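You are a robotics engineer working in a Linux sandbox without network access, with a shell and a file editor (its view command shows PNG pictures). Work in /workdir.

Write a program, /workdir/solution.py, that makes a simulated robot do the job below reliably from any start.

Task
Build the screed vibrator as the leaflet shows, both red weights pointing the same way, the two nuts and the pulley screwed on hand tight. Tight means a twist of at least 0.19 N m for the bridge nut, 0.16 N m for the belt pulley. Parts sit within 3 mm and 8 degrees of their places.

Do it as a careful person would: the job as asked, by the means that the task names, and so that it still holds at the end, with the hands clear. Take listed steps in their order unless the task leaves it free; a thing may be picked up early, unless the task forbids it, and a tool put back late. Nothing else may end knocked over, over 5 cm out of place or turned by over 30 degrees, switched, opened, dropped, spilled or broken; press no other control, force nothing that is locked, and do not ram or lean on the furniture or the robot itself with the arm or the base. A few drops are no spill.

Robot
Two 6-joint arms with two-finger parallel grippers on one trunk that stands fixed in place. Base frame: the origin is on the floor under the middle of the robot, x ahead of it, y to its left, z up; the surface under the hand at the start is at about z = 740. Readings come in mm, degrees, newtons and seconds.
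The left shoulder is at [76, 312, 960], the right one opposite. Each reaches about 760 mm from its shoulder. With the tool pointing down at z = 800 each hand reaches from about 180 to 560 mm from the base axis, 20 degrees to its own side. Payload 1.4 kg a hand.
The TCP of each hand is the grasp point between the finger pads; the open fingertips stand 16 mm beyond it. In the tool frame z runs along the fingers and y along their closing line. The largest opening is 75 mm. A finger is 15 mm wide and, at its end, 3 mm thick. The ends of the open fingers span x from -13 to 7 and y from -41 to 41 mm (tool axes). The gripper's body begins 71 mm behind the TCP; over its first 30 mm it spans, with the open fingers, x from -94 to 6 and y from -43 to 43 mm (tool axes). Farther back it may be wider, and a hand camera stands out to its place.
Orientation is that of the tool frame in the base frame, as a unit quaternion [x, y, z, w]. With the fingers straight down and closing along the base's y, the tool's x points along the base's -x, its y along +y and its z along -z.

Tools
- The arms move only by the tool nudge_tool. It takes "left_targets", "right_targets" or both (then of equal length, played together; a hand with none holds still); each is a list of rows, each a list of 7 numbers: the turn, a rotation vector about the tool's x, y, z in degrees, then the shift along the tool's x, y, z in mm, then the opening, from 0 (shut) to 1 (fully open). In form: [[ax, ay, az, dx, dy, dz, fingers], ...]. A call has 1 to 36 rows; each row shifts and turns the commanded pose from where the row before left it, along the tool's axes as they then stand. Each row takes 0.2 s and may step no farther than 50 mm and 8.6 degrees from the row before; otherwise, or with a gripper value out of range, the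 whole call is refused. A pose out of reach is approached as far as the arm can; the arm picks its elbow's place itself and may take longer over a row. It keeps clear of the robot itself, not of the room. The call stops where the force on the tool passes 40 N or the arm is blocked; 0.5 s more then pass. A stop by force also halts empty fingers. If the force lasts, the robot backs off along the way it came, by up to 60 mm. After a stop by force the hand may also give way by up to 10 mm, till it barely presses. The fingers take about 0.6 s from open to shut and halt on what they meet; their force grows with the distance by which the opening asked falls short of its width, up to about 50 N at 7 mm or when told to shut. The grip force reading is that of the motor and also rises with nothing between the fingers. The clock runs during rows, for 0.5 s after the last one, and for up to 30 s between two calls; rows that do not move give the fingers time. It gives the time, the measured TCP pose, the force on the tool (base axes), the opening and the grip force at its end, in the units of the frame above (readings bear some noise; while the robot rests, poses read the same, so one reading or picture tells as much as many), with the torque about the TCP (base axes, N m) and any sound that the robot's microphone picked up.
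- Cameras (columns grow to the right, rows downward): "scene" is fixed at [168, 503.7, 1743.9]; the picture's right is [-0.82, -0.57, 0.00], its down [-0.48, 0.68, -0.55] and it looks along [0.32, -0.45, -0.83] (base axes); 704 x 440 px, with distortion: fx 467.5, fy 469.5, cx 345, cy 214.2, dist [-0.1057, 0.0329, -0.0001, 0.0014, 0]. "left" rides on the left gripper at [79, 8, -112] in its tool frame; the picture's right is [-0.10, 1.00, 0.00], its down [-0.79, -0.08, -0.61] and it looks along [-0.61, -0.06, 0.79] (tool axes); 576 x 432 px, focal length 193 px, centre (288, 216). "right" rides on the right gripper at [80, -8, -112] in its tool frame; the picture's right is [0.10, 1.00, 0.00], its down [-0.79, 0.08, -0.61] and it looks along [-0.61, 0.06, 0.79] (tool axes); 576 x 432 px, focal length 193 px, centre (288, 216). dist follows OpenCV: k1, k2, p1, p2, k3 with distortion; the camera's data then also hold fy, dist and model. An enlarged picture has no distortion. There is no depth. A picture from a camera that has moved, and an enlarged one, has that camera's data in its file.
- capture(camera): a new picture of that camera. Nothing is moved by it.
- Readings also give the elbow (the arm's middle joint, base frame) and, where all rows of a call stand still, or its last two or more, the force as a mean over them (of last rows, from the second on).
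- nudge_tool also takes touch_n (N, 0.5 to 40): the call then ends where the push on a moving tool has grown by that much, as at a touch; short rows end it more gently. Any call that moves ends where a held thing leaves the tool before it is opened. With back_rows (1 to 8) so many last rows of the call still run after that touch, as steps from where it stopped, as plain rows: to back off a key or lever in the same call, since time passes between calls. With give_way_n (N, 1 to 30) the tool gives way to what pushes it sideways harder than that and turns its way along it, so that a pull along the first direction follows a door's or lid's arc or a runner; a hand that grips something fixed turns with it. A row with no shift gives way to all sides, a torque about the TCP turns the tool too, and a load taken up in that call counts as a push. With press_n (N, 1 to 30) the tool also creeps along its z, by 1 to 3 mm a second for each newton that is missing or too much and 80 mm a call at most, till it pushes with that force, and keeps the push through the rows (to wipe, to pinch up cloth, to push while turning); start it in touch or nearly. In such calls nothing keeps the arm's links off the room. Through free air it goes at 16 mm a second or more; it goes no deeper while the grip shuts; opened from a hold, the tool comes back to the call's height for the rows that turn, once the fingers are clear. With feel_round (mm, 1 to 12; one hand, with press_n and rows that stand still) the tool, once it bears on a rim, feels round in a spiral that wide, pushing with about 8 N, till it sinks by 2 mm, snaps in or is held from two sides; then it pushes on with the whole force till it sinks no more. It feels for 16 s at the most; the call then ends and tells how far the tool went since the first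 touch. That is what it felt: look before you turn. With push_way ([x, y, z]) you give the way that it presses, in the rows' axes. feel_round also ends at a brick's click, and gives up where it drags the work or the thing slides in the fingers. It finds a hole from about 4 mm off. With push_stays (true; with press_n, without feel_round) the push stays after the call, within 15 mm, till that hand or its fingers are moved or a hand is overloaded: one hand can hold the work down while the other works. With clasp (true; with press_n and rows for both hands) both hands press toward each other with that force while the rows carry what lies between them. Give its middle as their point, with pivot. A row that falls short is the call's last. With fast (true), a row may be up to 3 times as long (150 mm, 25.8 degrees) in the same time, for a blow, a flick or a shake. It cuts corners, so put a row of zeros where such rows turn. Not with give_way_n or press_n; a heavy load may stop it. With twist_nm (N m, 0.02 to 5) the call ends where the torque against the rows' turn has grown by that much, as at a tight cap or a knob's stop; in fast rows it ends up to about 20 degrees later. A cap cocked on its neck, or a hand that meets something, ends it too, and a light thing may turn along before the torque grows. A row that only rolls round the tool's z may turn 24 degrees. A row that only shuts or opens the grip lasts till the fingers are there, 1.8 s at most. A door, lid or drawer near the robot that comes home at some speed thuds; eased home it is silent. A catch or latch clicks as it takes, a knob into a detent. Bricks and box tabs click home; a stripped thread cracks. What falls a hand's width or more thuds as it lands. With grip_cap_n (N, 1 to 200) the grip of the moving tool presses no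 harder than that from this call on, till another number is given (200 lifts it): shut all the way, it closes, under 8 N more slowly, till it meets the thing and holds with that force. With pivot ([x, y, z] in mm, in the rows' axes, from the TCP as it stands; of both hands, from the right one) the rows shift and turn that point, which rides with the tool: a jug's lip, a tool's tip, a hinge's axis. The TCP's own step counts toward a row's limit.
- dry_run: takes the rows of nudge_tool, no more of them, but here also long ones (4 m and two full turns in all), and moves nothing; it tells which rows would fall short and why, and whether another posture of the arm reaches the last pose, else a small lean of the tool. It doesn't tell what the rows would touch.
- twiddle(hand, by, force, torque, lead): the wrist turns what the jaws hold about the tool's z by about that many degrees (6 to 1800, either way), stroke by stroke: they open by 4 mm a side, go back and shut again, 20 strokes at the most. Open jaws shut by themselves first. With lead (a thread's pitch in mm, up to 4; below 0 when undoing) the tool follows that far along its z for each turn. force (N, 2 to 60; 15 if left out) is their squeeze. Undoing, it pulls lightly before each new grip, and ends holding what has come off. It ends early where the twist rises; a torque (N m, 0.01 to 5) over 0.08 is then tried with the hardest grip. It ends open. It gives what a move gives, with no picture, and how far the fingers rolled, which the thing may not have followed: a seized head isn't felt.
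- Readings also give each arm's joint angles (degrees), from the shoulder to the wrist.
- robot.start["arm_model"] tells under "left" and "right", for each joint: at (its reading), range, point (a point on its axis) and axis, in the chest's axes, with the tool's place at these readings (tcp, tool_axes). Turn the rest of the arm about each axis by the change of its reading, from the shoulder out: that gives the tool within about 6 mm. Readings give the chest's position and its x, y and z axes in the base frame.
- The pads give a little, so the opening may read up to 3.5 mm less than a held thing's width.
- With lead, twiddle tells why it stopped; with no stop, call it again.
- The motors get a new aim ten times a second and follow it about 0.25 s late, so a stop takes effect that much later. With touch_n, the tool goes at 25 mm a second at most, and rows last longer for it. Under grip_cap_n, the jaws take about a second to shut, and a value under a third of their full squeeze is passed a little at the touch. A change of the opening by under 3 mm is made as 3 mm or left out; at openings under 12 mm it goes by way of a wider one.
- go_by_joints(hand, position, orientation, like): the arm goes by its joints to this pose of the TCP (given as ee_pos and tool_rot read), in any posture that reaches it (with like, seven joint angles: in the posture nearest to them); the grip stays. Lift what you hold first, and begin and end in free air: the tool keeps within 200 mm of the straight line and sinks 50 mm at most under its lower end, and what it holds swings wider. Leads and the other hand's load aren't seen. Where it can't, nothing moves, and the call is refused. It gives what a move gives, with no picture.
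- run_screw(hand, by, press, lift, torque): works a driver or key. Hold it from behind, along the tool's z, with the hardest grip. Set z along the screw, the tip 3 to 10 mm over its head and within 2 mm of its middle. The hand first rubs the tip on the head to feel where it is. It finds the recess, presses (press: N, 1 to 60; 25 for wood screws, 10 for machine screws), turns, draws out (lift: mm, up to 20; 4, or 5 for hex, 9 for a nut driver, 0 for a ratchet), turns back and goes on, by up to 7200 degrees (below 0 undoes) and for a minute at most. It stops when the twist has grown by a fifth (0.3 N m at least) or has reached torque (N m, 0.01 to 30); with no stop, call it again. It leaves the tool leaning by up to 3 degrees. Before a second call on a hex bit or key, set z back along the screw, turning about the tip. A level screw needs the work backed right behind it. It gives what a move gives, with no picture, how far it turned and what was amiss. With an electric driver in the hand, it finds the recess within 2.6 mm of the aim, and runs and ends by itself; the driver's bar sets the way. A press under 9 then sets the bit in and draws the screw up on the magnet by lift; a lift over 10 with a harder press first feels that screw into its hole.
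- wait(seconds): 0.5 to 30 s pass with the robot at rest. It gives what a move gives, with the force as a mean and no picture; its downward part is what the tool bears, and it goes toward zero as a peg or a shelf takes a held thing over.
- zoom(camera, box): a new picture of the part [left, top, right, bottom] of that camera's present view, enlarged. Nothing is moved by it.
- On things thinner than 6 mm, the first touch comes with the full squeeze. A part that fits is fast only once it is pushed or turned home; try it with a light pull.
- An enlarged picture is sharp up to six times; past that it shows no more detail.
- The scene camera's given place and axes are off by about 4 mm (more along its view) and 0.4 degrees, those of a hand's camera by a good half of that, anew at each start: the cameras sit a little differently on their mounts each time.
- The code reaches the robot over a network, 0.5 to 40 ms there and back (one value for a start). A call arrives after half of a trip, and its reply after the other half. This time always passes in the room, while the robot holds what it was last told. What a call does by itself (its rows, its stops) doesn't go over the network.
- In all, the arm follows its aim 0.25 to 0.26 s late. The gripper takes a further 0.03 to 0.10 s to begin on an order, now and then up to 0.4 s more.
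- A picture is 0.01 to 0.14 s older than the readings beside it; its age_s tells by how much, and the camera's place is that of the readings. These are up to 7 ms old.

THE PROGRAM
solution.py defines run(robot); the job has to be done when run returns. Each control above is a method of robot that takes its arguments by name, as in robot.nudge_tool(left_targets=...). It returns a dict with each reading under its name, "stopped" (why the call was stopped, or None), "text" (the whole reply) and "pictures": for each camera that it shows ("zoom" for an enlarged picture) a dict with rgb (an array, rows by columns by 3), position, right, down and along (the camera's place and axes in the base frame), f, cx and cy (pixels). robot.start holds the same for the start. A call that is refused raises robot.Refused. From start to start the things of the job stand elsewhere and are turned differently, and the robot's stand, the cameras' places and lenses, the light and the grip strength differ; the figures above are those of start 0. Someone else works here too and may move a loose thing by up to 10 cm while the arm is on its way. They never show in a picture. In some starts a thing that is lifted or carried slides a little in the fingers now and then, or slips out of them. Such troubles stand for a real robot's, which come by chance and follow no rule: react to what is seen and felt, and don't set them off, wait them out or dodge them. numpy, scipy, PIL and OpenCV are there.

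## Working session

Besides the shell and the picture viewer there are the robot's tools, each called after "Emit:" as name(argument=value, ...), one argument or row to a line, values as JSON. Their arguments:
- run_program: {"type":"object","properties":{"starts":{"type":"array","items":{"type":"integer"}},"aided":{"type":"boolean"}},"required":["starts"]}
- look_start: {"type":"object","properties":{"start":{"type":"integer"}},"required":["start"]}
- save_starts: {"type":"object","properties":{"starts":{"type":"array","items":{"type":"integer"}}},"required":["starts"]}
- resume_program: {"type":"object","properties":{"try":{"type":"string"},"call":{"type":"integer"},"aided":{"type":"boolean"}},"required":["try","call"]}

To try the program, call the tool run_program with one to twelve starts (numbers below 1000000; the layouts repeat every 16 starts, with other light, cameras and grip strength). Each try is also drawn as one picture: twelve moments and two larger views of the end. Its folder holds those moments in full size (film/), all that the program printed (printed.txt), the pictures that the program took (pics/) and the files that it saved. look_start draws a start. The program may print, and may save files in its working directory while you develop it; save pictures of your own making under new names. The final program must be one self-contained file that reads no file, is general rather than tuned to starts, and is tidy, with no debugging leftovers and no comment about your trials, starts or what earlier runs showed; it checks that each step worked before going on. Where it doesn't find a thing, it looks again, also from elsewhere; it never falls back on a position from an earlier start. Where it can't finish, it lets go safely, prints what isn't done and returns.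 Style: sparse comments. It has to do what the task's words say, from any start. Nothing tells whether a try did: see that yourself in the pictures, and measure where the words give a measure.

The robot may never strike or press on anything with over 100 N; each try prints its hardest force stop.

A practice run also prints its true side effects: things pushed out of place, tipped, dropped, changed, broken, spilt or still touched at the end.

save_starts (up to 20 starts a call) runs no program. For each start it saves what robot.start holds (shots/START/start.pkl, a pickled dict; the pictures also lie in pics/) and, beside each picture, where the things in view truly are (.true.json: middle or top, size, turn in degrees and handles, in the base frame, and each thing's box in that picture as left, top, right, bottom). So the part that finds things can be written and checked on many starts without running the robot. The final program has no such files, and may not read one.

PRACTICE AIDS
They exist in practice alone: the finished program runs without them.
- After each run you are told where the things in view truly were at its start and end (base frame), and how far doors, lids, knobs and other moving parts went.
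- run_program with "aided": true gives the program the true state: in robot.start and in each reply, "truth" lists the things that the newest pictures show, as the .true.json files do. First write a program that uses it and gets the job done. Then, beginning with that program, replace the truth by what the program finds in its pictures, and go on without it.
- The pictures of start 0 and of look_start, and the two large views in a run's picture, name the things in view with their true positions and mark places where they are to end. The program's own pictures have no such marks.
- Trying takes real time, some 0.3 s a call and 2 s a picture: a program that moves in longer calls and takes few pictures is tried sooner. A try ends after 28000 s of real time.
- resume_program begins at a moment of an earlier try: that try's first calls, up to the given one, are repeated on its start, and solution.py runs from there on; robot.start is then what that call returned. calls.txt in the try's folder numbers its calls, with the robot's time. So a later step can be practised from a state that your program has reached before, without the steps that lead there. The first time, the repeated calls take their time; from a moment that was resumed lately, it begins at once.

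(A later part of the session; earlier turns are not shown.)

Emit:
run_program(
  starts=[96,97,98,99,100,101,102,103,104,105,106,107],
)

```text
start 96: the program ran to its end; ended at 2111 s after 1487 calls; force stops 0; side effects: none; picture: runs/056_start96/film.png
truly, at the start (base frame, mm): sealed bearing middle [527.0, 433.0, 746.0], turned -153.0 degrees; vibrator shaft middle [502.0, 280.0, 791.0], turned -90.0 degrees; eccentric weight middle [395.0, 4.0, 749.0], turned -145.0 degrees; brass spacer middle [337.0, 166.0, 746.0], turned -17.0 degrees; eccentric weight middle [433.0, -167.0, 749.0], turned 69.0 degrees; sealed bearing middle [712.0, 381.0, 746.0], turned 69.0 degrees; bearing bridge middle [572.0, -321.0, 747.0], turned 118.0 degrees; bridge nut middle [421.0, 115.0, 746.0], turned 77.0 degrees; bridge nut middle [514.0, 329.0, 746.0], turned 152.0 degrees; belt pulley middle [401.0, -424.0, 750.0], turned -50.0 degrees
truly, at the end (base frame, mm): sealed bearing middle [520.0, 49.0, 765.0], turned 176.0 degrees; eccentric weight middle [503.0, 49.0, 786.0], turned -88.0 degrees; brass spacer middle [520.0, 50.0, 802.0], turned 14.0 degrees; eccentric weight middle [503.0, 49.0, 817.0], turned -87.0 degrees; sealed bearing middle [520.0, 50.0, 834.0], turned 39.0 degrees; bearing bridge middle [520.0, 50.0, 838.0], turned -90.0 degrees; bridge nut middle [520.0, -22.0, 851.0], turned 115.0 degrees; bridge nut middle [520.0, 122.0, 851.0], turned 155.0 degrees; belt pulley middle [520.0, 50.0, 860.0], turned 93.0 degrees
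c0 111; lower bearing: the bearing is not where it was
c1 209; c2 256; c3 327; c4 389; c5 507; c6 624; c7 700; c8 970; c9 1202; c10 1486; time 2451

start 97: the program ran to its end; ended at 3295 s after 2538 calls; force stops 0; side effects: none; picture: runs/056_start97/film.png
truly, at the start (base frame, mm): sealed bearing middle [368.0, -189.0, 746.0], turned -147.0 degrees; vibrator shaft middle [500.0, 295.0, 791.0], turned -40.0 degrees; eccentric weight middle [468.0, -70.0, 749.0], turned -127.0 degrees; brass spacer middle [692.0, -26.0, 746.0], turned 28.0 degrees; eccentric weight middle [542.0, -315.0, 749.0], turned 58.0 degrees; sealed bearing middle [544.0, 69.0, 746.0], turned -29.0 degrees; bearing bridge middle [580.0, -544.0, 747.0], turned -155.0 degrees; bridge nut middle [559.0, 395.0, 746.0], turned 64.0 degrees; bridge nut middle [502.0, 338.0, 746.0], turned 79.0 degrees; belt pulley middle [421.0, -316.0, 750.0], turned -79.0 degrees
truly, at the end (base frame, mm): sealed bearing middle [570.0, -100.0, 765.0], turned -174.0 degrees; vibrator shaft middle [569.0, -100.0, 810.0], turned -156.0 degrees; eccentric weight middle [553.0, -99.0, 786.0], turned -96.0 degrees; brass spacer middle [569.0, -100.0, 802.0], turned 93.0 degrees; eccentric weight middle [553.0, -99.0, 817.0], turned -96.0 degrees; sealed bearing middle [570.0, -100.0, 834.0], turned -19.0 degrees; bearing bridge middle [569.0, -100.0, 838.0], turned -90.0 degrees; bridge nut middle [570.0, -28.0, 851.0], turned -22.0 degrees; bridge nut middle [570.0, -172.0, 851.0], turned 32.0 degrees; belt pulley middle [569.0, -100.0, 860.0], turned 0.0 degrees
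c0 102; lower bearing: the bearing is not where it was
c1 194; c2 299; c3 372; spacer: the spacer is not where it was
spacer: not found: spacer
c4 975; c5 1108; upper bearing: the fingers did not get around the bearing
c6 1259; c7 1391; c8 1701; c9 2279; c10 2537; time 3804

start 98: the program ran to its end; ended at 1948 s after 1425 calls; force stops 0; side effects: none; picture: runs/056_start98/film.png
truly, at the start (base frame, mm): sealed bearing middle [487.0, 550.0, 746.0], turned -97.0 degrees; vibrator shaft middle [565.0, 128.0, 791.0], turned 2.0 degrees; eccentric weight middle [603.0, -108.0, 749.0], turned 167.0 degrees; brass spacer middle [416.0, 344.0, 746.0], turned 23.0 degrees; eccentric weight middle [437.0, -261.0, 749.0], turned 49.0 degrees; sealed bearing middle [271.0, 606.0, 746.0], turned -95.0 degrees; bearing bridge middle [663.0, 105.0, 747.0], turned 103.0 degrees; bridge nut middle [618.0, 530.0, 746.0], turned -159.0 degrees; bridge nut middle [355.0, 538.0, 746.0], turned 149.0 degrees; belt pulley middle [458.0, 79.0, 750.0], turned 42.0 degrees
truly, at the end (base frame, mm): sealed bearing middle [520.0, 250.0, 834.0], turned -122.0 degrees; vibrator shaft middle [520.0, 250.0, 810.0], turned 31.0 degrees; eccentric weight middle [503.0, 249.0, 817.0], turned -89.0 degrees; eccentric weight middle [503.0, 249.0, 786.0], turned -89.0 degrees; sealed bearing middle [520.0, 250.0, 765.0], turned -154.0 degrees; bearing bridge middle [520.0, 249.0, 838.0], turned 90.0 degrees; bridge nut middle [520.0, 322.0, 851.0], turned -119.0 degrees; bridge nut middle [520.0, 178.0, 851.0], turned 114.0 degrees; belt pulley middle [520.0, 250.0, 860.0], turned 88.0 degrees
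c0 106; c1 178; c2 238; c3 342; c4 402; c5 524; c6 626; c7 728; c8 961; c9 1186; c10 1424; time 2269

start 99: the program ran to its end; ended at 2470 s after 1802 calls; force stops 0; side effects: none; picture: runs/056_start99/film.png
truly, at the start (base frame, mm): sealed bearing middle [508.0, 151.0, 746.0], turned 152.0 degrees; vibrator shaft middle [444.0, -145.0, 791.0], turned 0.0 degrees; eccentric weight middle [563.0, -239.0, 749.0], turned -17.0 degrees; brass spacer middle [396.0, 86.0, 746.0], turned -98.0 degrees; eccentric weight middle [471.0, -343.0, 749.0], turned 119.0 degrees; sealed bearing middle [634.0, -69.0, 746.0], turned -128.0 degrees; bearing bridge middle [452.0, -513.0, 747.0], turned 145.0 degrees; bridge nut middle [560.0, 295.0, 746.0], turned 90.0 degrees; bridge nut middle [729.0, 232.0, 746.0], turned 111.0 degrees; belt pulley middle [373.0, -131.0, 750.0], turned -176.0 degrees
truly, at the end (base frame, mm): sealed bearing middle [520.0, -100.0, 834.0], turned 102.0 degrees; vibrator shaft middle [520.0, -100.0, 810.0], turned 26.0 degrees; eccentric weight middle [503.0, -99.0, 786.0], turned -94.0 degrees; brass spacer middle [519.0, -100.0, 802.0], turned -154.0 degrees; eccentric weight middle [503.0, -99.0, 817.0], turned -94.0 degrees; sealed bearing middle [520.0, -100.0, 765.0], turned -128.0 degrees; bearing bridge middle [519.0, -100.0, 838.0], turned -90.0 degrees; bridge nut middle [520.0, -172.0, 851.0], turned 73.0 degrees; bridge nut middle [520.0, -28.0, 851.0], turned 54.0 degrees; belt pulley middle [519.0, -100.0, 860.0], turned -111.0 degrees
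c0 105; lower bearing: the lower bearing does not go on
c1 335; c2 389; c3 461; c4 530; c5 668; upper bearing: the bearing slipped out
c6 785; c7 889; c8 1200; c9 1521; c10 1801; time 2784

start 100: the program ran to its end; ended at 2153 s after 1498 calls; force stops 0; side effects: none; picture: runs/056_start100/film.png
truly, at the start (base frame, mm): sealed bearing middle [497.0, 176.0, 746.0], turned -120.0 degrees; vibrator shaft middle [681.0, 179.0, 791.0], turned 63.0 degrees; eccentric weight middle [394.0, 1.0, 749.0], turned 71.0 degrees; brass spacer middle [462.0, 392.0, 746.0], turned 53.0 degrees; eccentric weight middle [657.0, -5.0, 749.0], turned -47.0 degrees; sealed bearing middle [597.0, 382.0, 746.0], turned -3.0 degrees; bearing bridge middle [560.0, -299.0, 747.0], turned 142.0 degrees; bridge nut middle [419.0, 145.0, 746.0], turned -128.0 degrees; bridge nut middle [367.0, 271.0, 746.0], turned 77.0 degrees; belt pulley middle [475.0, -94.0, 750.0], turned 122.0 degrees
truly, at the end (base frame, mm): sealed bearing middle [520.0, 50.0, 834.0], turned -69.0 degrees; eccentric weight middle [503.0, 50.0, 786.0], turned -88.0 degrees; brass spacer middle [520.0, 50.0, 802.0], turned 45.0 degrees; eccentric weight middle [503.0, 49.0, 817.0], turned -88.0 degrees; sealed bearing middle [520.0, 50.0, 765.0], turned -18.0 degrees; bearing bridge middle [520.0, 50.0, 838.0], turned -90.0 degrees; bridge nut middle [520.0, -22.0, 851.0], turned -67.0 degrees; bridge nut middle [520.0, 122.0, 851.0], turned 96.0 degrees; belt pulley middle [520.0, 50.0, 860.0], turned 174.0 degrees
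c0 105; c1 182; c2 283; c3 406; c4 481; c5 602; c6 679; c7 748; c8 991; c9 1236; c10 1497; time 2612

start 101: the program ran to its end; ended at 2041 s after 1514 calls; force stops 0; side effects: none; picture: runs/056_start101/film.png
truly, at the start (base frame, mm): sealed bearing middle [326.0, 330.0, 746.0], turned -138.0 degrees; vibrator shaft middle [141.0, 747.0, 791.0], turned -59.0 degrees; eccentric weight middle [293.0, 258.0, 749.0], turned 128.0 degrees; brass spacer middle [267.0, 662.0, 746.0], turned 33.0 degrees; eccentric weight middle [503.0, 183.0, 749.0], turned 156.0 degrees; sealed bearing middle [283.0, 842.0, 746.0], turned 149.0 degrees; bearing bridge middle [527.0, 394.0, 747.0], turned 129.0 degrees; bridge nut middle [71.0, 790.0, 746.0], turned 21.0 degrees; bridge nut middle [279.0, 423.0, 746.0], turned 69.0 degrees; belt pulley middle [707.0, 101.0, 750.0], turned 147.0 degrees; shaft block middle [318.0, 601.0, 755.0], turned -45.0 degrees
truly, at the end (base frame, mm): vibrator shaft middle [404.0, 403.0, 810.0], turned -105.0 degrees; eccentric weight middle [392.0, 391.0, 817.0], turned -45.0 degrees; brass spacer middle [404.0, 402.0, 802.0], turned 37.0 degrees; eccentric weight middle [392.0, 391.0, 786.0], turned -45.0 degrees; sealed bearing middle [403.0, 403.0, 765.0], turned 115.0 degrees; bearing bridge middle [403.0, 403.0, 838.0], turned 135.0 degrees; bridge nut middle [454.0, 352.0, 851.0], turned -48.0 degrees; bridge nut middle [352.0, 454.0, 851.0], turned 6.0 degrees; belt pulley middle [404.0, 403.0, 860.0], turned -156.0 degrees; shaft block middle [318.0, 601.0, 755.0], turned -45.0 degrees
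c0 88; c1 189; c2 267; c3 344; c4 408; c5 517; upper bearing: the bearing is not where it was
upper bearing: the bearing is not where it was
c6 638; bridge: the bridge slipped out
c7 775; c8 1022; c9 1238; c10 1513; time 2371

start 102: the program ran to its end; ended at 2367 s after 1683 calls; force stops 0; side effects: none; picture: runs/056_start102/film.png
truly, at the start (base frame, mm): sealed bearing middle [368.0, 191.0, 746.0], turned 134.0 degrees; vibrator shaft middle [420.0, -145.0, 752.0], turned 179.0 degrees; eccentric weight middle [382.0, -125.0, 749.0], turned -11.0 degrees; brass spacer middle [368.0, -1.0, 746.0], turned 115.0 degrees; eccentric weight middle [472.0, -258.0, 749.0], turned -173.0 degrees; sealed bearing middle [450.0, 312.0, 746.0], turned 25.0 degrees; bearing bridge middle [671.0, -362.0, 747.0], turned 124.0 degrees; bridge nut middle [528.0, 19.0, 746.0], turned 22.0 degrees; bridge nut middle [458.0, 151.0, 746.0], turned -154.0 degrees; belt pulley middle [418.0, -514.0, 750.0], turned 7.0 degrees
truly, at the end (base frame, mm): sealed bearing middle [520.0, -100.0, 765.0], turned 94.0 degrees; vibrator shaft middle [520.0, -100.0, 810.0], turned -94.0 degrees; eccentric weight middle [503.0, -99.0, 786.0], turned -94.0 degrees; brass spacer middle [520.0, -100.0, 802.0], turned 73.0 degrees; eccentric weight middle [503.0, -99.0, 817.0], turned -94.0 degrees; sealed bearing middle [520.0, -100.0, 834.0], turned -12.0 degrees; bearing bridge middle [520.0, -100.0, 838.0], turned -90.0 degrees; bridge nut middle [520.0, -28.0, 851.0], turned 49.0 degrees; bridge nut middle [520.0, -172.0, 851.0], turned -121.0 degrees; belt pulley middle [519.0, -100.0, 860.0], turned 137.0 degrees
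c0 188; c1 256; c2 395; c3 446; c4 505; c5 575; c6 657; bridge: there is no room to take the bridge
bridge: the fingers did not get around the bridge
bridge: the fingers did not get around the bridge
bridge: the bridge slipped out
c7 907; c8 1149; c9 1439; c10 1682; time 2786

start 103: the program ran to its end; ended at 2228 s after 1590 calls; force stops 0; side effects: none; picture: runs/056_start103/film.png
truly, at the start (base frame, mm): sealed bearing middle [417.0, 105.0, 746.0], turned 115.0 degrees; vibrator shaft middle [407.0, 263.0, 791.0], turned -14.0 degrees; eccentric weight middle [327.0, -126.0, 749.0], turned -85.0 degrees; brass spacer middle [502.0, 175.0, 746.0], turned 72.0 degrees; eccentric weight middle [524.0, -93.0, 749.0], turned 103.0 degrees; sealed bearing middle [546.0, 501.0, 746.0], turned -139.0 degrees; bearing bridge middle [684.0, -259.0, 747.0], turned 1.0 degrees; bridge nut middle [490.0, 281.0, 746.0], turned -122.0 degrees; bridge nut middle [398.0, 334.0, 746.0], turned -160.0 degrees; belt pulley middle [467.0, -338.0, 750.0], turned 137.0 degrees
truly, at the end (base frame, mm): sealed bearing middle [520.0, 50.0, 765.0], turned 123.0 degrees; vibrator shaft middle [520.0, 50.0, 810.0], turned -29.0 degrees; eccentric weight middle [503.0, 50.0, 786.0], turned -89.0 degrees; brass spacer middle [520.0, 50.0, 802.0], turned 143.0 degrees; eccentric weight middle [503.0, 50.0, 817.0], turned -89.0 degrees; sealed bearing middle [520.0, 50.0, 834.0], turned 175.0 degrees; bearing bridge middle [520.0, 50.0, 838.0], turned 90.0 degrees; bridge nut middle [520.0, 122.0, 851.0], turned 96.0 degrees; bridge nut middle [520.0, -22.0, 851.0], turned 173.0 degrees; belt pulley middle [520.0, 50.0, 860.0], turned -92.0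 degrees
c0 101; c1 181; c2 245; c3 362; c4 436; c5 546; c6 654; c7 741; first nut: the nut slipped out
c8 1063; second nut: the nut slipped out
c9 1320; c10 1589; time 2610

start 104: the program ran to its end; ended at 3974 s after 2599 calls; force stops 0; side effects: none; picture: runs/056_start104/film.png
truly, at the start (base frame, mm): sealed bearing middle [526.0, 279.0, 746.0], turned -175.0 degrees; vibrator shaft middle [459.0, 431.0, 791.0], turned 7.0 degrees; eccentric weight middle [325.0, -32.0, 749.0], turned 148.0 degrees; brass spacer middle [521.0, 143.0, 746.0], turned 95.0 degrees; eccentric weight middle [425.0, -67.0, 749.0], turned 112.0 degrees; sealed bearing middle [619.0, 83.0, 746.0], turned 47.0 degrees; bearing bridge middle [597.0, -154.0, 747.0], turned -27.0 degrees; bridge nut middle [393.0, 56.0, 746.0], turned 110.0 degrees; bridge nut middle [405.0, 349.0, 746.0], turned -148.0 degrees; belt pulley middle [414.0, -350.0, 750.0], turned -84.0 degrees; shaft block middle [600.0, 200.0, 755.0], turned -90.0 degrees
truly, at the end (base frame, mm): sealed bearing middle [520.0, 0.0, 765.0], turned 164.0 degrees; vibrator shaft middle [520.0, -1.0, 810.0], turned -26.0 degrees; eccentric weight middle [503.0, -2.0, 786.0], turned -86.0 degrees; brass spacer middle [519.0, 0.0, 802.0], turned 154.0 degrees; eccentric weight middle [503.0, -2.0, 817.0], turned -86.0 degrees; sealed bearing middle [519.0, 0.0, 834.0], turned 21.0 degrees; bearing bridge middle [520.0, 0.0, 838.0], turned 90.0 degrees; bridge nut middle [398.0, 61.0, 752.0], turned 79.0 degrees; bridge nut middle [405.0, 349.0, 746.0], turned -148.0 degrees; belt pulley middle [414.0, -350.0, 750.0], turned -84.0 degrees
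c0 107; c1 187; c2 236; c3 304; c4 384; c5 510; upper bearing: the bearing slipped out
c6 634; c7 708; first nut: the nut slipped out
first nut: not found: nut
first nut: not found: nut
first nut: not found: nut
first nut: not found: nut
first nut: not found: nut
first nut: not found: nut
first nut: not found: nut
first nut: not found: nut
first nut: not found: nut
GAVE UP the first nut could not be fitted
time 4125

start 105: the program ran to its end; ended at 2161 s after 1578 calls; force stops 0; side effects: none; picture: runs/056_start105/film.png
truly, at the start (base frame, mm): sealed bearing middle [483.0, 30.0, 746.0], turned 27.0 degrees; vibrator shaft middle [600.0, -133.0, 791.0], turned -96.0 degrees; eccentric weight middle [369.0, -232.0, 749.0], turned -180.0 degrees; brass spacer middle [346.0, 289.0, 746.0], turned -15.0 degrees; eccentric weight middle [569.0, -250.0, 749.0], turned -1.0 degrees; sealed bearing middle [624.0, 329.0, 746.0], turned -16.0 degrees; bearing bridge middle [671.0, -350.0, 747.0], turned -95.0 degrees; bridge nut middle [412.0, 98.0, 746.0], turned 22.0 degrees; bridge nut middle [443.0, 176.0, 746.0], turned -142.0 degrees; belt pulley middle [541.0, -519.0, 750.0], turned 124.0 degrees
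truly, at the end (base frame, mm): sealed bearing middle [520.0, -100.0, 834.0], turned 19.0 degrees; vibrator shaft middle [520.0, -100.0, 810.0], turned -95.0 degrees; eccentric weight middle [503.0, -98.0, 817.0], turned -95.0 degrees; brass spacer middle [519.0, -100.0, 802.0], turned -119.0 degrees; eccentric weight middle [503.0, -99.0, 786.0], turned -95.0 degrees; sealed bearing middle [520.0, -100.0, 765.0], turned -38.0 degrees; bearing bridge middle [520.0, -100.0, 838.0], turned -90.0 degrees; bridge nut middle [520.0, -172.0, 851.0], turned 64.0 degrees; bridge nut middle [520.0, -28.0, 851.0], turned -128.0 degrees; belt pulley middle [520.0, -100.0, 860.0], turned -108.0 degrees
c0 100; c1 197; c2 261; c3 329; c4 436; c5 506; upper bearing: the bearing is not where it was
c6 622; c7 824; c8 1067; c9 1315; c10 1577; time 2662

start 106: the program ran to its end; ended at 1960 s after 1413 calls; force stops 0; side effects: none; picture: runs/056_start106/film.png
truly, at the start (base frame, mm): sealed bearing middle [240.0, -420.0, 746.0], turned 51.0 degrees; vibrator shaft middle [406.0, -220.0, 791.0], turned -44.0 degrees; eccentric weight middle [266.0, -646.0, 749.0], turned 24.0 degrees; brass spacer middle [489.0, -184.0, 746.0], turned -83.0 degrees; eccentric weight middle [153.0, -470.0, 749.0], turned 41.0 degrees; sealed bearing middle [694.0, 41.0, 746.0], turned -62.0 degrees; bearing bridge middle [468.0, -473.0, 747.0], turned -140.0 degrees; bridge nut middle [518.0, -30.0, 746.0], turned -50.0 degrees; bridge nut middle [526.0, 42.0, 746.0], turned -93.0 degrees; belt pulley middle [106.0, -575.0, 750.0], turned -142.0 degrees
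truly, at the end (base frame, mm): sealed bearing middle [403.0, -333.0, 765.0], turned 87.0 degrees; vibrator shaft middle [403.0, -333.0, 810.0], turned 105.0 degrees; eccentric weight middle [391.0, -321.0, 786.0], turned -135.0 degrees; brass spacer middle [403.0, -332.0, 802.0], turned 63.0 degrees; eccentric weight middle [391.0, -321.0, 817.0], turned -135.0 degrees; bearing bridge middle [403.0, -333.0, 838.0], turned -135.0 degrees; bridge nut middle [352.0, -383.0, 851.0], turned -17.0 degrees; bridge nut middle [454.0, -281.0, 851.0], turned -88.0 degrees; belt pulley middle [403.0, -333.0, 860.0], turned 172.0 degrees
c0 135; lower bearing: the bearing slipped out
c1 230; c2 295; c3 365; c4 422; c5 496; c6 632; c7 731; c8 963; c9 1187; c10 1412; time 2426

start 107: the program ran to its end; ended at 2546 s after 1553 calls; force stops 0; side effects: none; picture: runs/056_start107/film.png
truly, at the start (base frame, mm): sealed bearing middle [304.0, 154.0, 746.0], turned 48.0 degrees; vibrator shaft middle [410.0, 239.0, 791.0], turned -103.0 degrees; eccentric weight middle [405.0, 113.0, 749.0], turned -15.0 degrees; brass spacer middle [484.0, 532.0, 746.0], turned -33.0 degrees; eccentric weight middle [539.0, -109.0, 749.0], turned 53.0 degrees; sealed bearing middle [481.0, 403.0, 746.0], turned -146.0 degrees; bearing bridge middle [583.0, -354.0, 747.0], turned 150.0 degrees; bridge nut middle [563.0, 492.0, 746.0], turned 125.0 degrees; bridge nut middle [749.0, 374.0, 746.0], turned -22.0 degrees; belt pulley middle [372.0, -232.0, 750.0], turned -130.0 degrees
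truly, at the end (base frame, mm): sealed bearing middle [304.0, 154.0, 746.0], turned 48.0 degrees; vibrator shaft middle [420.0, 126.0, 791.0], turned -76.0 degrees; eccentric weight middle [442.0, 133.0, 775.0], turned -76.0 degrees; brass spacer middle [425.0, 128.0, 791.0], turned -76.0 degrees; eccentric weight middle [406.0, 124.0, 775.0], turned -76.0 degrees; sealed bearing middle [465.0, 138.0, 791.0], turned 134.0 degrees; bearing bridge middle [583.0, -354.0, 747.0], turned 150.0 degrees; bridge nut middle [563.0, 492.0, 746.0], turned 125.0 degrees; bridge nut middle [749.0, 374.0, 746.0], turned -22.0 degrees; belt pulley middle [372.0, -232.0, 750.0], turned -130.0 degrees
c0 106; c1 170; c2 225; c3 301; c4 385; upper weight: the weight slipped out
upper weight: the upper weight is not seen at its place
upper weight: not found: weight
upper weight: the weight is not where it was
upper weight: not found: weight
upper weight: the weight is not where it was
upper weight: not found: weight
upper weight: the weight is not where it was
upper weight: not found: weight
upper weight: the weight is not where it was
GAVE UP the upper weight could not be fitted
time 2826
```

```bash
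cd /workdir && cp -r src src_056 && ls runs/056_start107 | head -30 && grep -n "" runs/056_start107/log.txt | sed -n '/c4/,$p' | head -120
```

```text
c0.pkl
c0.stages
c1.pkl
c1.stages
c2.pkl
c2.stages
c3.pkl
c3.stages
c4.pkl
c4.stages
calls.txt
film
film.png
k
log.pkl
log.txt
pics
printed.txt
solution.py
155:[385 620s] PRINT c4 385
156:[385 620s] DONE 4 spacer
157:[385 620s] plan weight [ 531.03 -116.34] right move 57.73 gap 7.0 tilt 15.0 to [294.4  -16.42] 0.0
158:[385 620s] route 175 None 3.44 load 0
159:[386 624s] route 0 None 2.78 load 0
160:[388 628s] swinging 1.47 0.11
161:[390 629s] sight weight 13 0.95 1.0 [-2.57 -0.03 -3.08]
162:[392 631s] swinging 1.35 0.0
163:[397 634s] swinging 1.12 0.11
164:[401 641s] sight weight 6 0.95 1.0 [-0.75  0.66  0.12]
165:[405 643s] swinging 0.55 0.12
166:[410 647s] swinging 0.42 0.16
167:[419 653s] grip error [1.24 0.29 2.97] [ 0.13 -0.33 -0.18]
168:[426 662s] held weight 0.91 0.85 [-0.02  1.19  0.52] [0.07 0.64 0.06] 47.7
169:[426 662s] route 90 None 4.18 load 4.98
170:[427 664s] stopped right stopped in row 4 (right hand): the held thing left the tool; the commanded pose is now the measured one
171:[427 664s] PRINT upper weight: the weight slipped out
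172:[432 667s] swinging 0.57 0.16
173:[433 668s] route 0 None 6.0 load 0
174:[437 673s] blob [ 520.32 -111.5   751.4 ] 41.51 weight 0.98
175:[437 673s] plan weight [ 520.64 -109.44] right move 57.23 gap 7.0 tilt 15.0 to [294.4  -16.42] 0.0
176:[437 673s] route 0 None 2.75 load 0
177:[440 678s] sight weight 13 0.93 1.0 [-0.52 -3.2  -2.97]
178:[442 679s] swinging 0.59 0.2
179:[450 685s] sight weight 6 0.95 1.0 [-0.52  0.52 -0.24]
180:[456 689s] grip error [-0.44 -0.03 -0.32] [ 0.06  0.12 -0.02]
181:[462 697s] swinging 0.52 0.15
182:[464 699s] held weight 0.92 0.86 [-0.12  2.16  1.56] [-0.26  0.3   0.04] 47.7
183:[464 699s] route 90 None 4.05 load 5.27
184:[467 706s] held weight 0.93 0.86 [ 0.05 -0.62 -2.79] [-2.12 -0.11  0.03] 47.7
185:[469 709s] swinging 0.54 0.23
186:[477 720s] put down weight [294.48 -14.71 741.4 ] -164.83
187:[478 721s] plan weight [290.04   1.69] left fit 29.59 gap 7.0 tilt 22.0 to [511.06 146.34] 0.0
188:[478 721s] route 0 None 6.0 load 0
189:[479 725s] route 0 None 1.38 load 0
190:[482 729s] sight weight 13 0.97 1.0 [ 2.87 -6.6   1.66]
191:[490 734s] swinging 0.71 0.3
192:[492 736s] sight weight 6 0.96 1.0 [1.12 0.73 0.1 ]
193:[498 741s] swinging 0.57 0.16
194:[499 741s] swinging 0.1 0.2
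195:[502 744s] grip error [-0.28  0.58 -0.72] [0.2  0.22 0.02]
196:[506 749s] swinging 0.62 0.19
197:[509 752s] swinging 0.1 0.16
198:[511 754s] held weight 0.97 0.88 [ 0.03 -1.08  0.2 ] [ 0.39 -0.09  0.05] 47.7
199:[511 754s] route 175 None 1.0 load 4.87
200:[514 761s] orient 0.88 0.76 [1.07 1.34 0.91] [ 0.08 -0.19  0.24]
201:[515 761s] held weight 0.94 0.88 [ 0.    0.04 -0.03] [ 0.01  0.02 -0.01] 47.7
202:[516 763s] shaft 0.53 0.53 [ 0.    0.   -0.01] [-2.65 -2.04  0.  ] top [-3.38  4.4 ] yaw 35.76
203:[519 767s] orient 0.88 0.74 [-0.59 -1.56 -0.04] [-0.01 -0.02 -0.21]
204:[519 767s] aim [-1.12 -2.52 -0.37] [-0.01 -0.02 -0.38]
205:[521 771s] swinging 0.51 0.0
206:[523 772s] orient 0.88 0.74 [ 0.16 -0.42 -0.14] [-0.02  0.   -0.04]
207:[523 772s] aim [-0.4  -0.54  0.29] [ 0.1  -0.01  0.08]
208:[524 773s] held weight 0.95 0.88 [-0.01 -0.04  0.02] [-0.01  0.    0.01] 47.7
209:[535 798s] orient 0.89 0.59 [-1.18  1.84 -1.48] [-0.03  0.29  0.21]
210:[535 798s] sink upper weight 0 4 [-0.3   1.32  0.25] [0.41 1.47 0.94] [-0.07  0.21 -0.1 ]
211:[540 809s] orient 0.84 0.72 [1.02 0.51 1.28] [ 0.04 -0.18  0.  ]
212:[541 810s] shaft 0.09 0.45 [-0.   -0.    0.01] [ 4.75 -0.78 -0.  ] top [-1.29 -7.86] yaw 35.72
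213:[542 810s] gauge upper weight 0.1 0.86 [0.01 1.   9.81] [-0.05 -0.06 -9.71]
214:[545 812s] orient 0.84 0.73 [-0.12 -0.22 -0.09] [ 0.   -0.02  0.01]
215:[546 813s] gauge upper weight 0.12 0.86 [-0.    1.   10.41] [-0.01 -0.17 -9.72]
216:[548 815s] swinging 0.54 0.11
217:[550 816s] orient 0.83 0.73 [ 0.03 -0.11  0.06] [-0.02  0.02 -0.  ]
218:[550 816s] PRINT upper weight: the upper weight is not seen at its place
219:[555 820s] route 0 None 6.0 load 0
220:[559 825s] blob [413.64 120.6  751.4 ] 54.66 nut 0.48
221:[559 826s] route 0 None 6.0 load 0
222:[563 832s] blob [413.08 125.84 751.4 ] 51.02 nut 0.46
223:[564 836s] blob [688.09 -81.79 751.4 ] 21.15 nut 0.37
224:[564 836s] route 0 None 6.0 load 0
225:[568 843s] blob [414.63 116.14 751.4 ] 62.74 nut 0.44
226:[568 843s] route 0 None 6.0 load 0
227:[572 850s] blob [415.63 120.92 751.4 ] 47.29 nut 0.3
228:[572 850s] route 0 None 6.0 load 0
229:[575 853s] orient 0.87 0.78 [-0.01 -0.22  0.36] [-0.08 -0.02 -0.06]
230:[576 854s] shaft 0.05 0.73 [ 0.   -0.    0.01] [ 4.93  1.71 -0.  ] top [ 2.83 -8.16] yaw 35.83
231:[577 861s] gauge upper weight 0.19 0.81 [-2.85  7.12  3.69] [16.02  5.55  0.34]
232:[577 861s] route 0 None 6.0 load 0
233:[580 866s] orient 0.86 0.73 [-0.48 -0.41  0.23] [-0.02  0.04 -0.15]
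234:[581 867s] shaft 0.04 0.73 [0.   0.   0.01] [-0.49  6.44 -0.  ] top [10.66  0.81] yaw 35.73
235:[582 873s] gauge upper weight 0.16 0.83 [ 1.94 -9.59  0.98] [-10.01  -5.95   0.94]
236:[582 873s] route 0 None 6.0 load 0
237:[585 879s] orient 0.85 0.77 [0.37 0.42 0.36] [-0.14 -0.01  0.05]
238:[586 880s] shaft 0.06 0.69 [-0.  0. -0.] [-1.93 -3.85  0.  ] top [-6.37  3.2 ] yaw 35.82
239:[587 886s] gauge upper weight 0.17 0.89 [10.64  4.18 19.6 ] [  5.98 -15.28  -0.19]
240:[587 886s] route 0 None 6.0 load 0
241:[590 892s] orient 0.88 0.79 [-0.04 -0.45  0.14] [-0.02  0.04 -0.08]
242:[591 893s] shaft 0.06 0.75 [-0.   -0.    0.01] [ 5.18 -1.6   0.  ] top [-2.65 -8.57] yaw 35.69
243:[592 899s] gauge upper weight 0.17 0.77 [1.5  3.99 0.31] [  0.07   0.01 -30.19]
244:[592 899s] route 0 None 6.0 load 0
245:[595 904s] orient 0.84 0.76 [-0.08 -0.99  0.1 ] [-0.07 -0.   -0.13]
246:[596 923s] perch weight 0.32 1.0 [451.6  167.38 867.96] 19.95
247:[596 923s] perch weight 0.23 0.72 [485.72 226.4  745.74] 18.5
248:[596 923s] perch weight 0.0 0.0 [500.99 135.47 755.52] 33.54
249:[596 923s] perch weight 0.35 1.0 [452.43 166.87 870.68] 36.2
250:[596 923s] perch weight 0.61 0.14 [497.19 153.   756.02] 35.81
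251:[596 924s] perch weight 0.22 1.0 [476.92 224.9  760.37] 22.31
252:[596 924s] perch weight 0.5 0.14 [497.99 153.42 756.57] 34.11
253:[596 924s] perch weight 0.0 0.0 [494.82 139.39 756.23] 33.54
254:[596 924s] perch weight 0.53 0.05 [495.13 146.28 754.86] 29.93
255:[596 924s] perch weight 0.62 0.1 [502.83 157.58 757.33] 30.59
256:[596 924s] perch weight 0.51 0.13 [503.25 157.68 756.33] 31.03
257:[596 924s] perch weight 0.79 0.1 [498.28 153.39 757.47] 32.79
258:[596 924s] route 0 None 6.0 load 0
259:[598 934s] swinging 1.15 0.2
260:[600 935s] orient 0.87 0.73 [-0.34 -0.09  0.35] [-0.04  0.03 -0.13]
261:[601 955s] perch weight 0.25 0.68 [482.93 226.32 747.92] 23.78
262:[601 955s] perch weight 0.3 0.96 [475.29 222.61 765.76] 28.22
263:[601 955s] perch weight 0.23 0.76 [482.36  63.94 742.98] 20.39
264:[601 955s] perch weight 0.3 0.95 [469.54  66.68 774.28] 21.68
265:[601 955s] perch weight 0.27 0.95 [470.29  67.69 772.83] 21.66
266:[601 955s] perch weight 0.29 0.97 [475.44 222.62 764.47] 28.78
267:[601 955s] perch weight 0.18 0.94 [471.61 173.13 782.71] 22.36
268:[601 955s] perch weight 0.24 0.97 [470.51  68.62 773.14] 20.38
269:[601 955s] perch weight 0.25 0.92 [476.21  66.21 757.15] 19.32
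270:[601 955s] perch weight 0.33 0.92 [470.08 217.44 777.73] 26.0
271:[601 955s] perch weight 0.0 0.0 [489.69 138.   754.59] 30.0
272:[601 955s] perch weight 0.21 0.86 [477.56 219.71 757.93] 17.58
273:[601 955s] route 0 None 6.0 load 0
274:[604 967s] orient 0.86 0.77 [0.5  0.29 0.41] [-0.17  0.    0.07]
```

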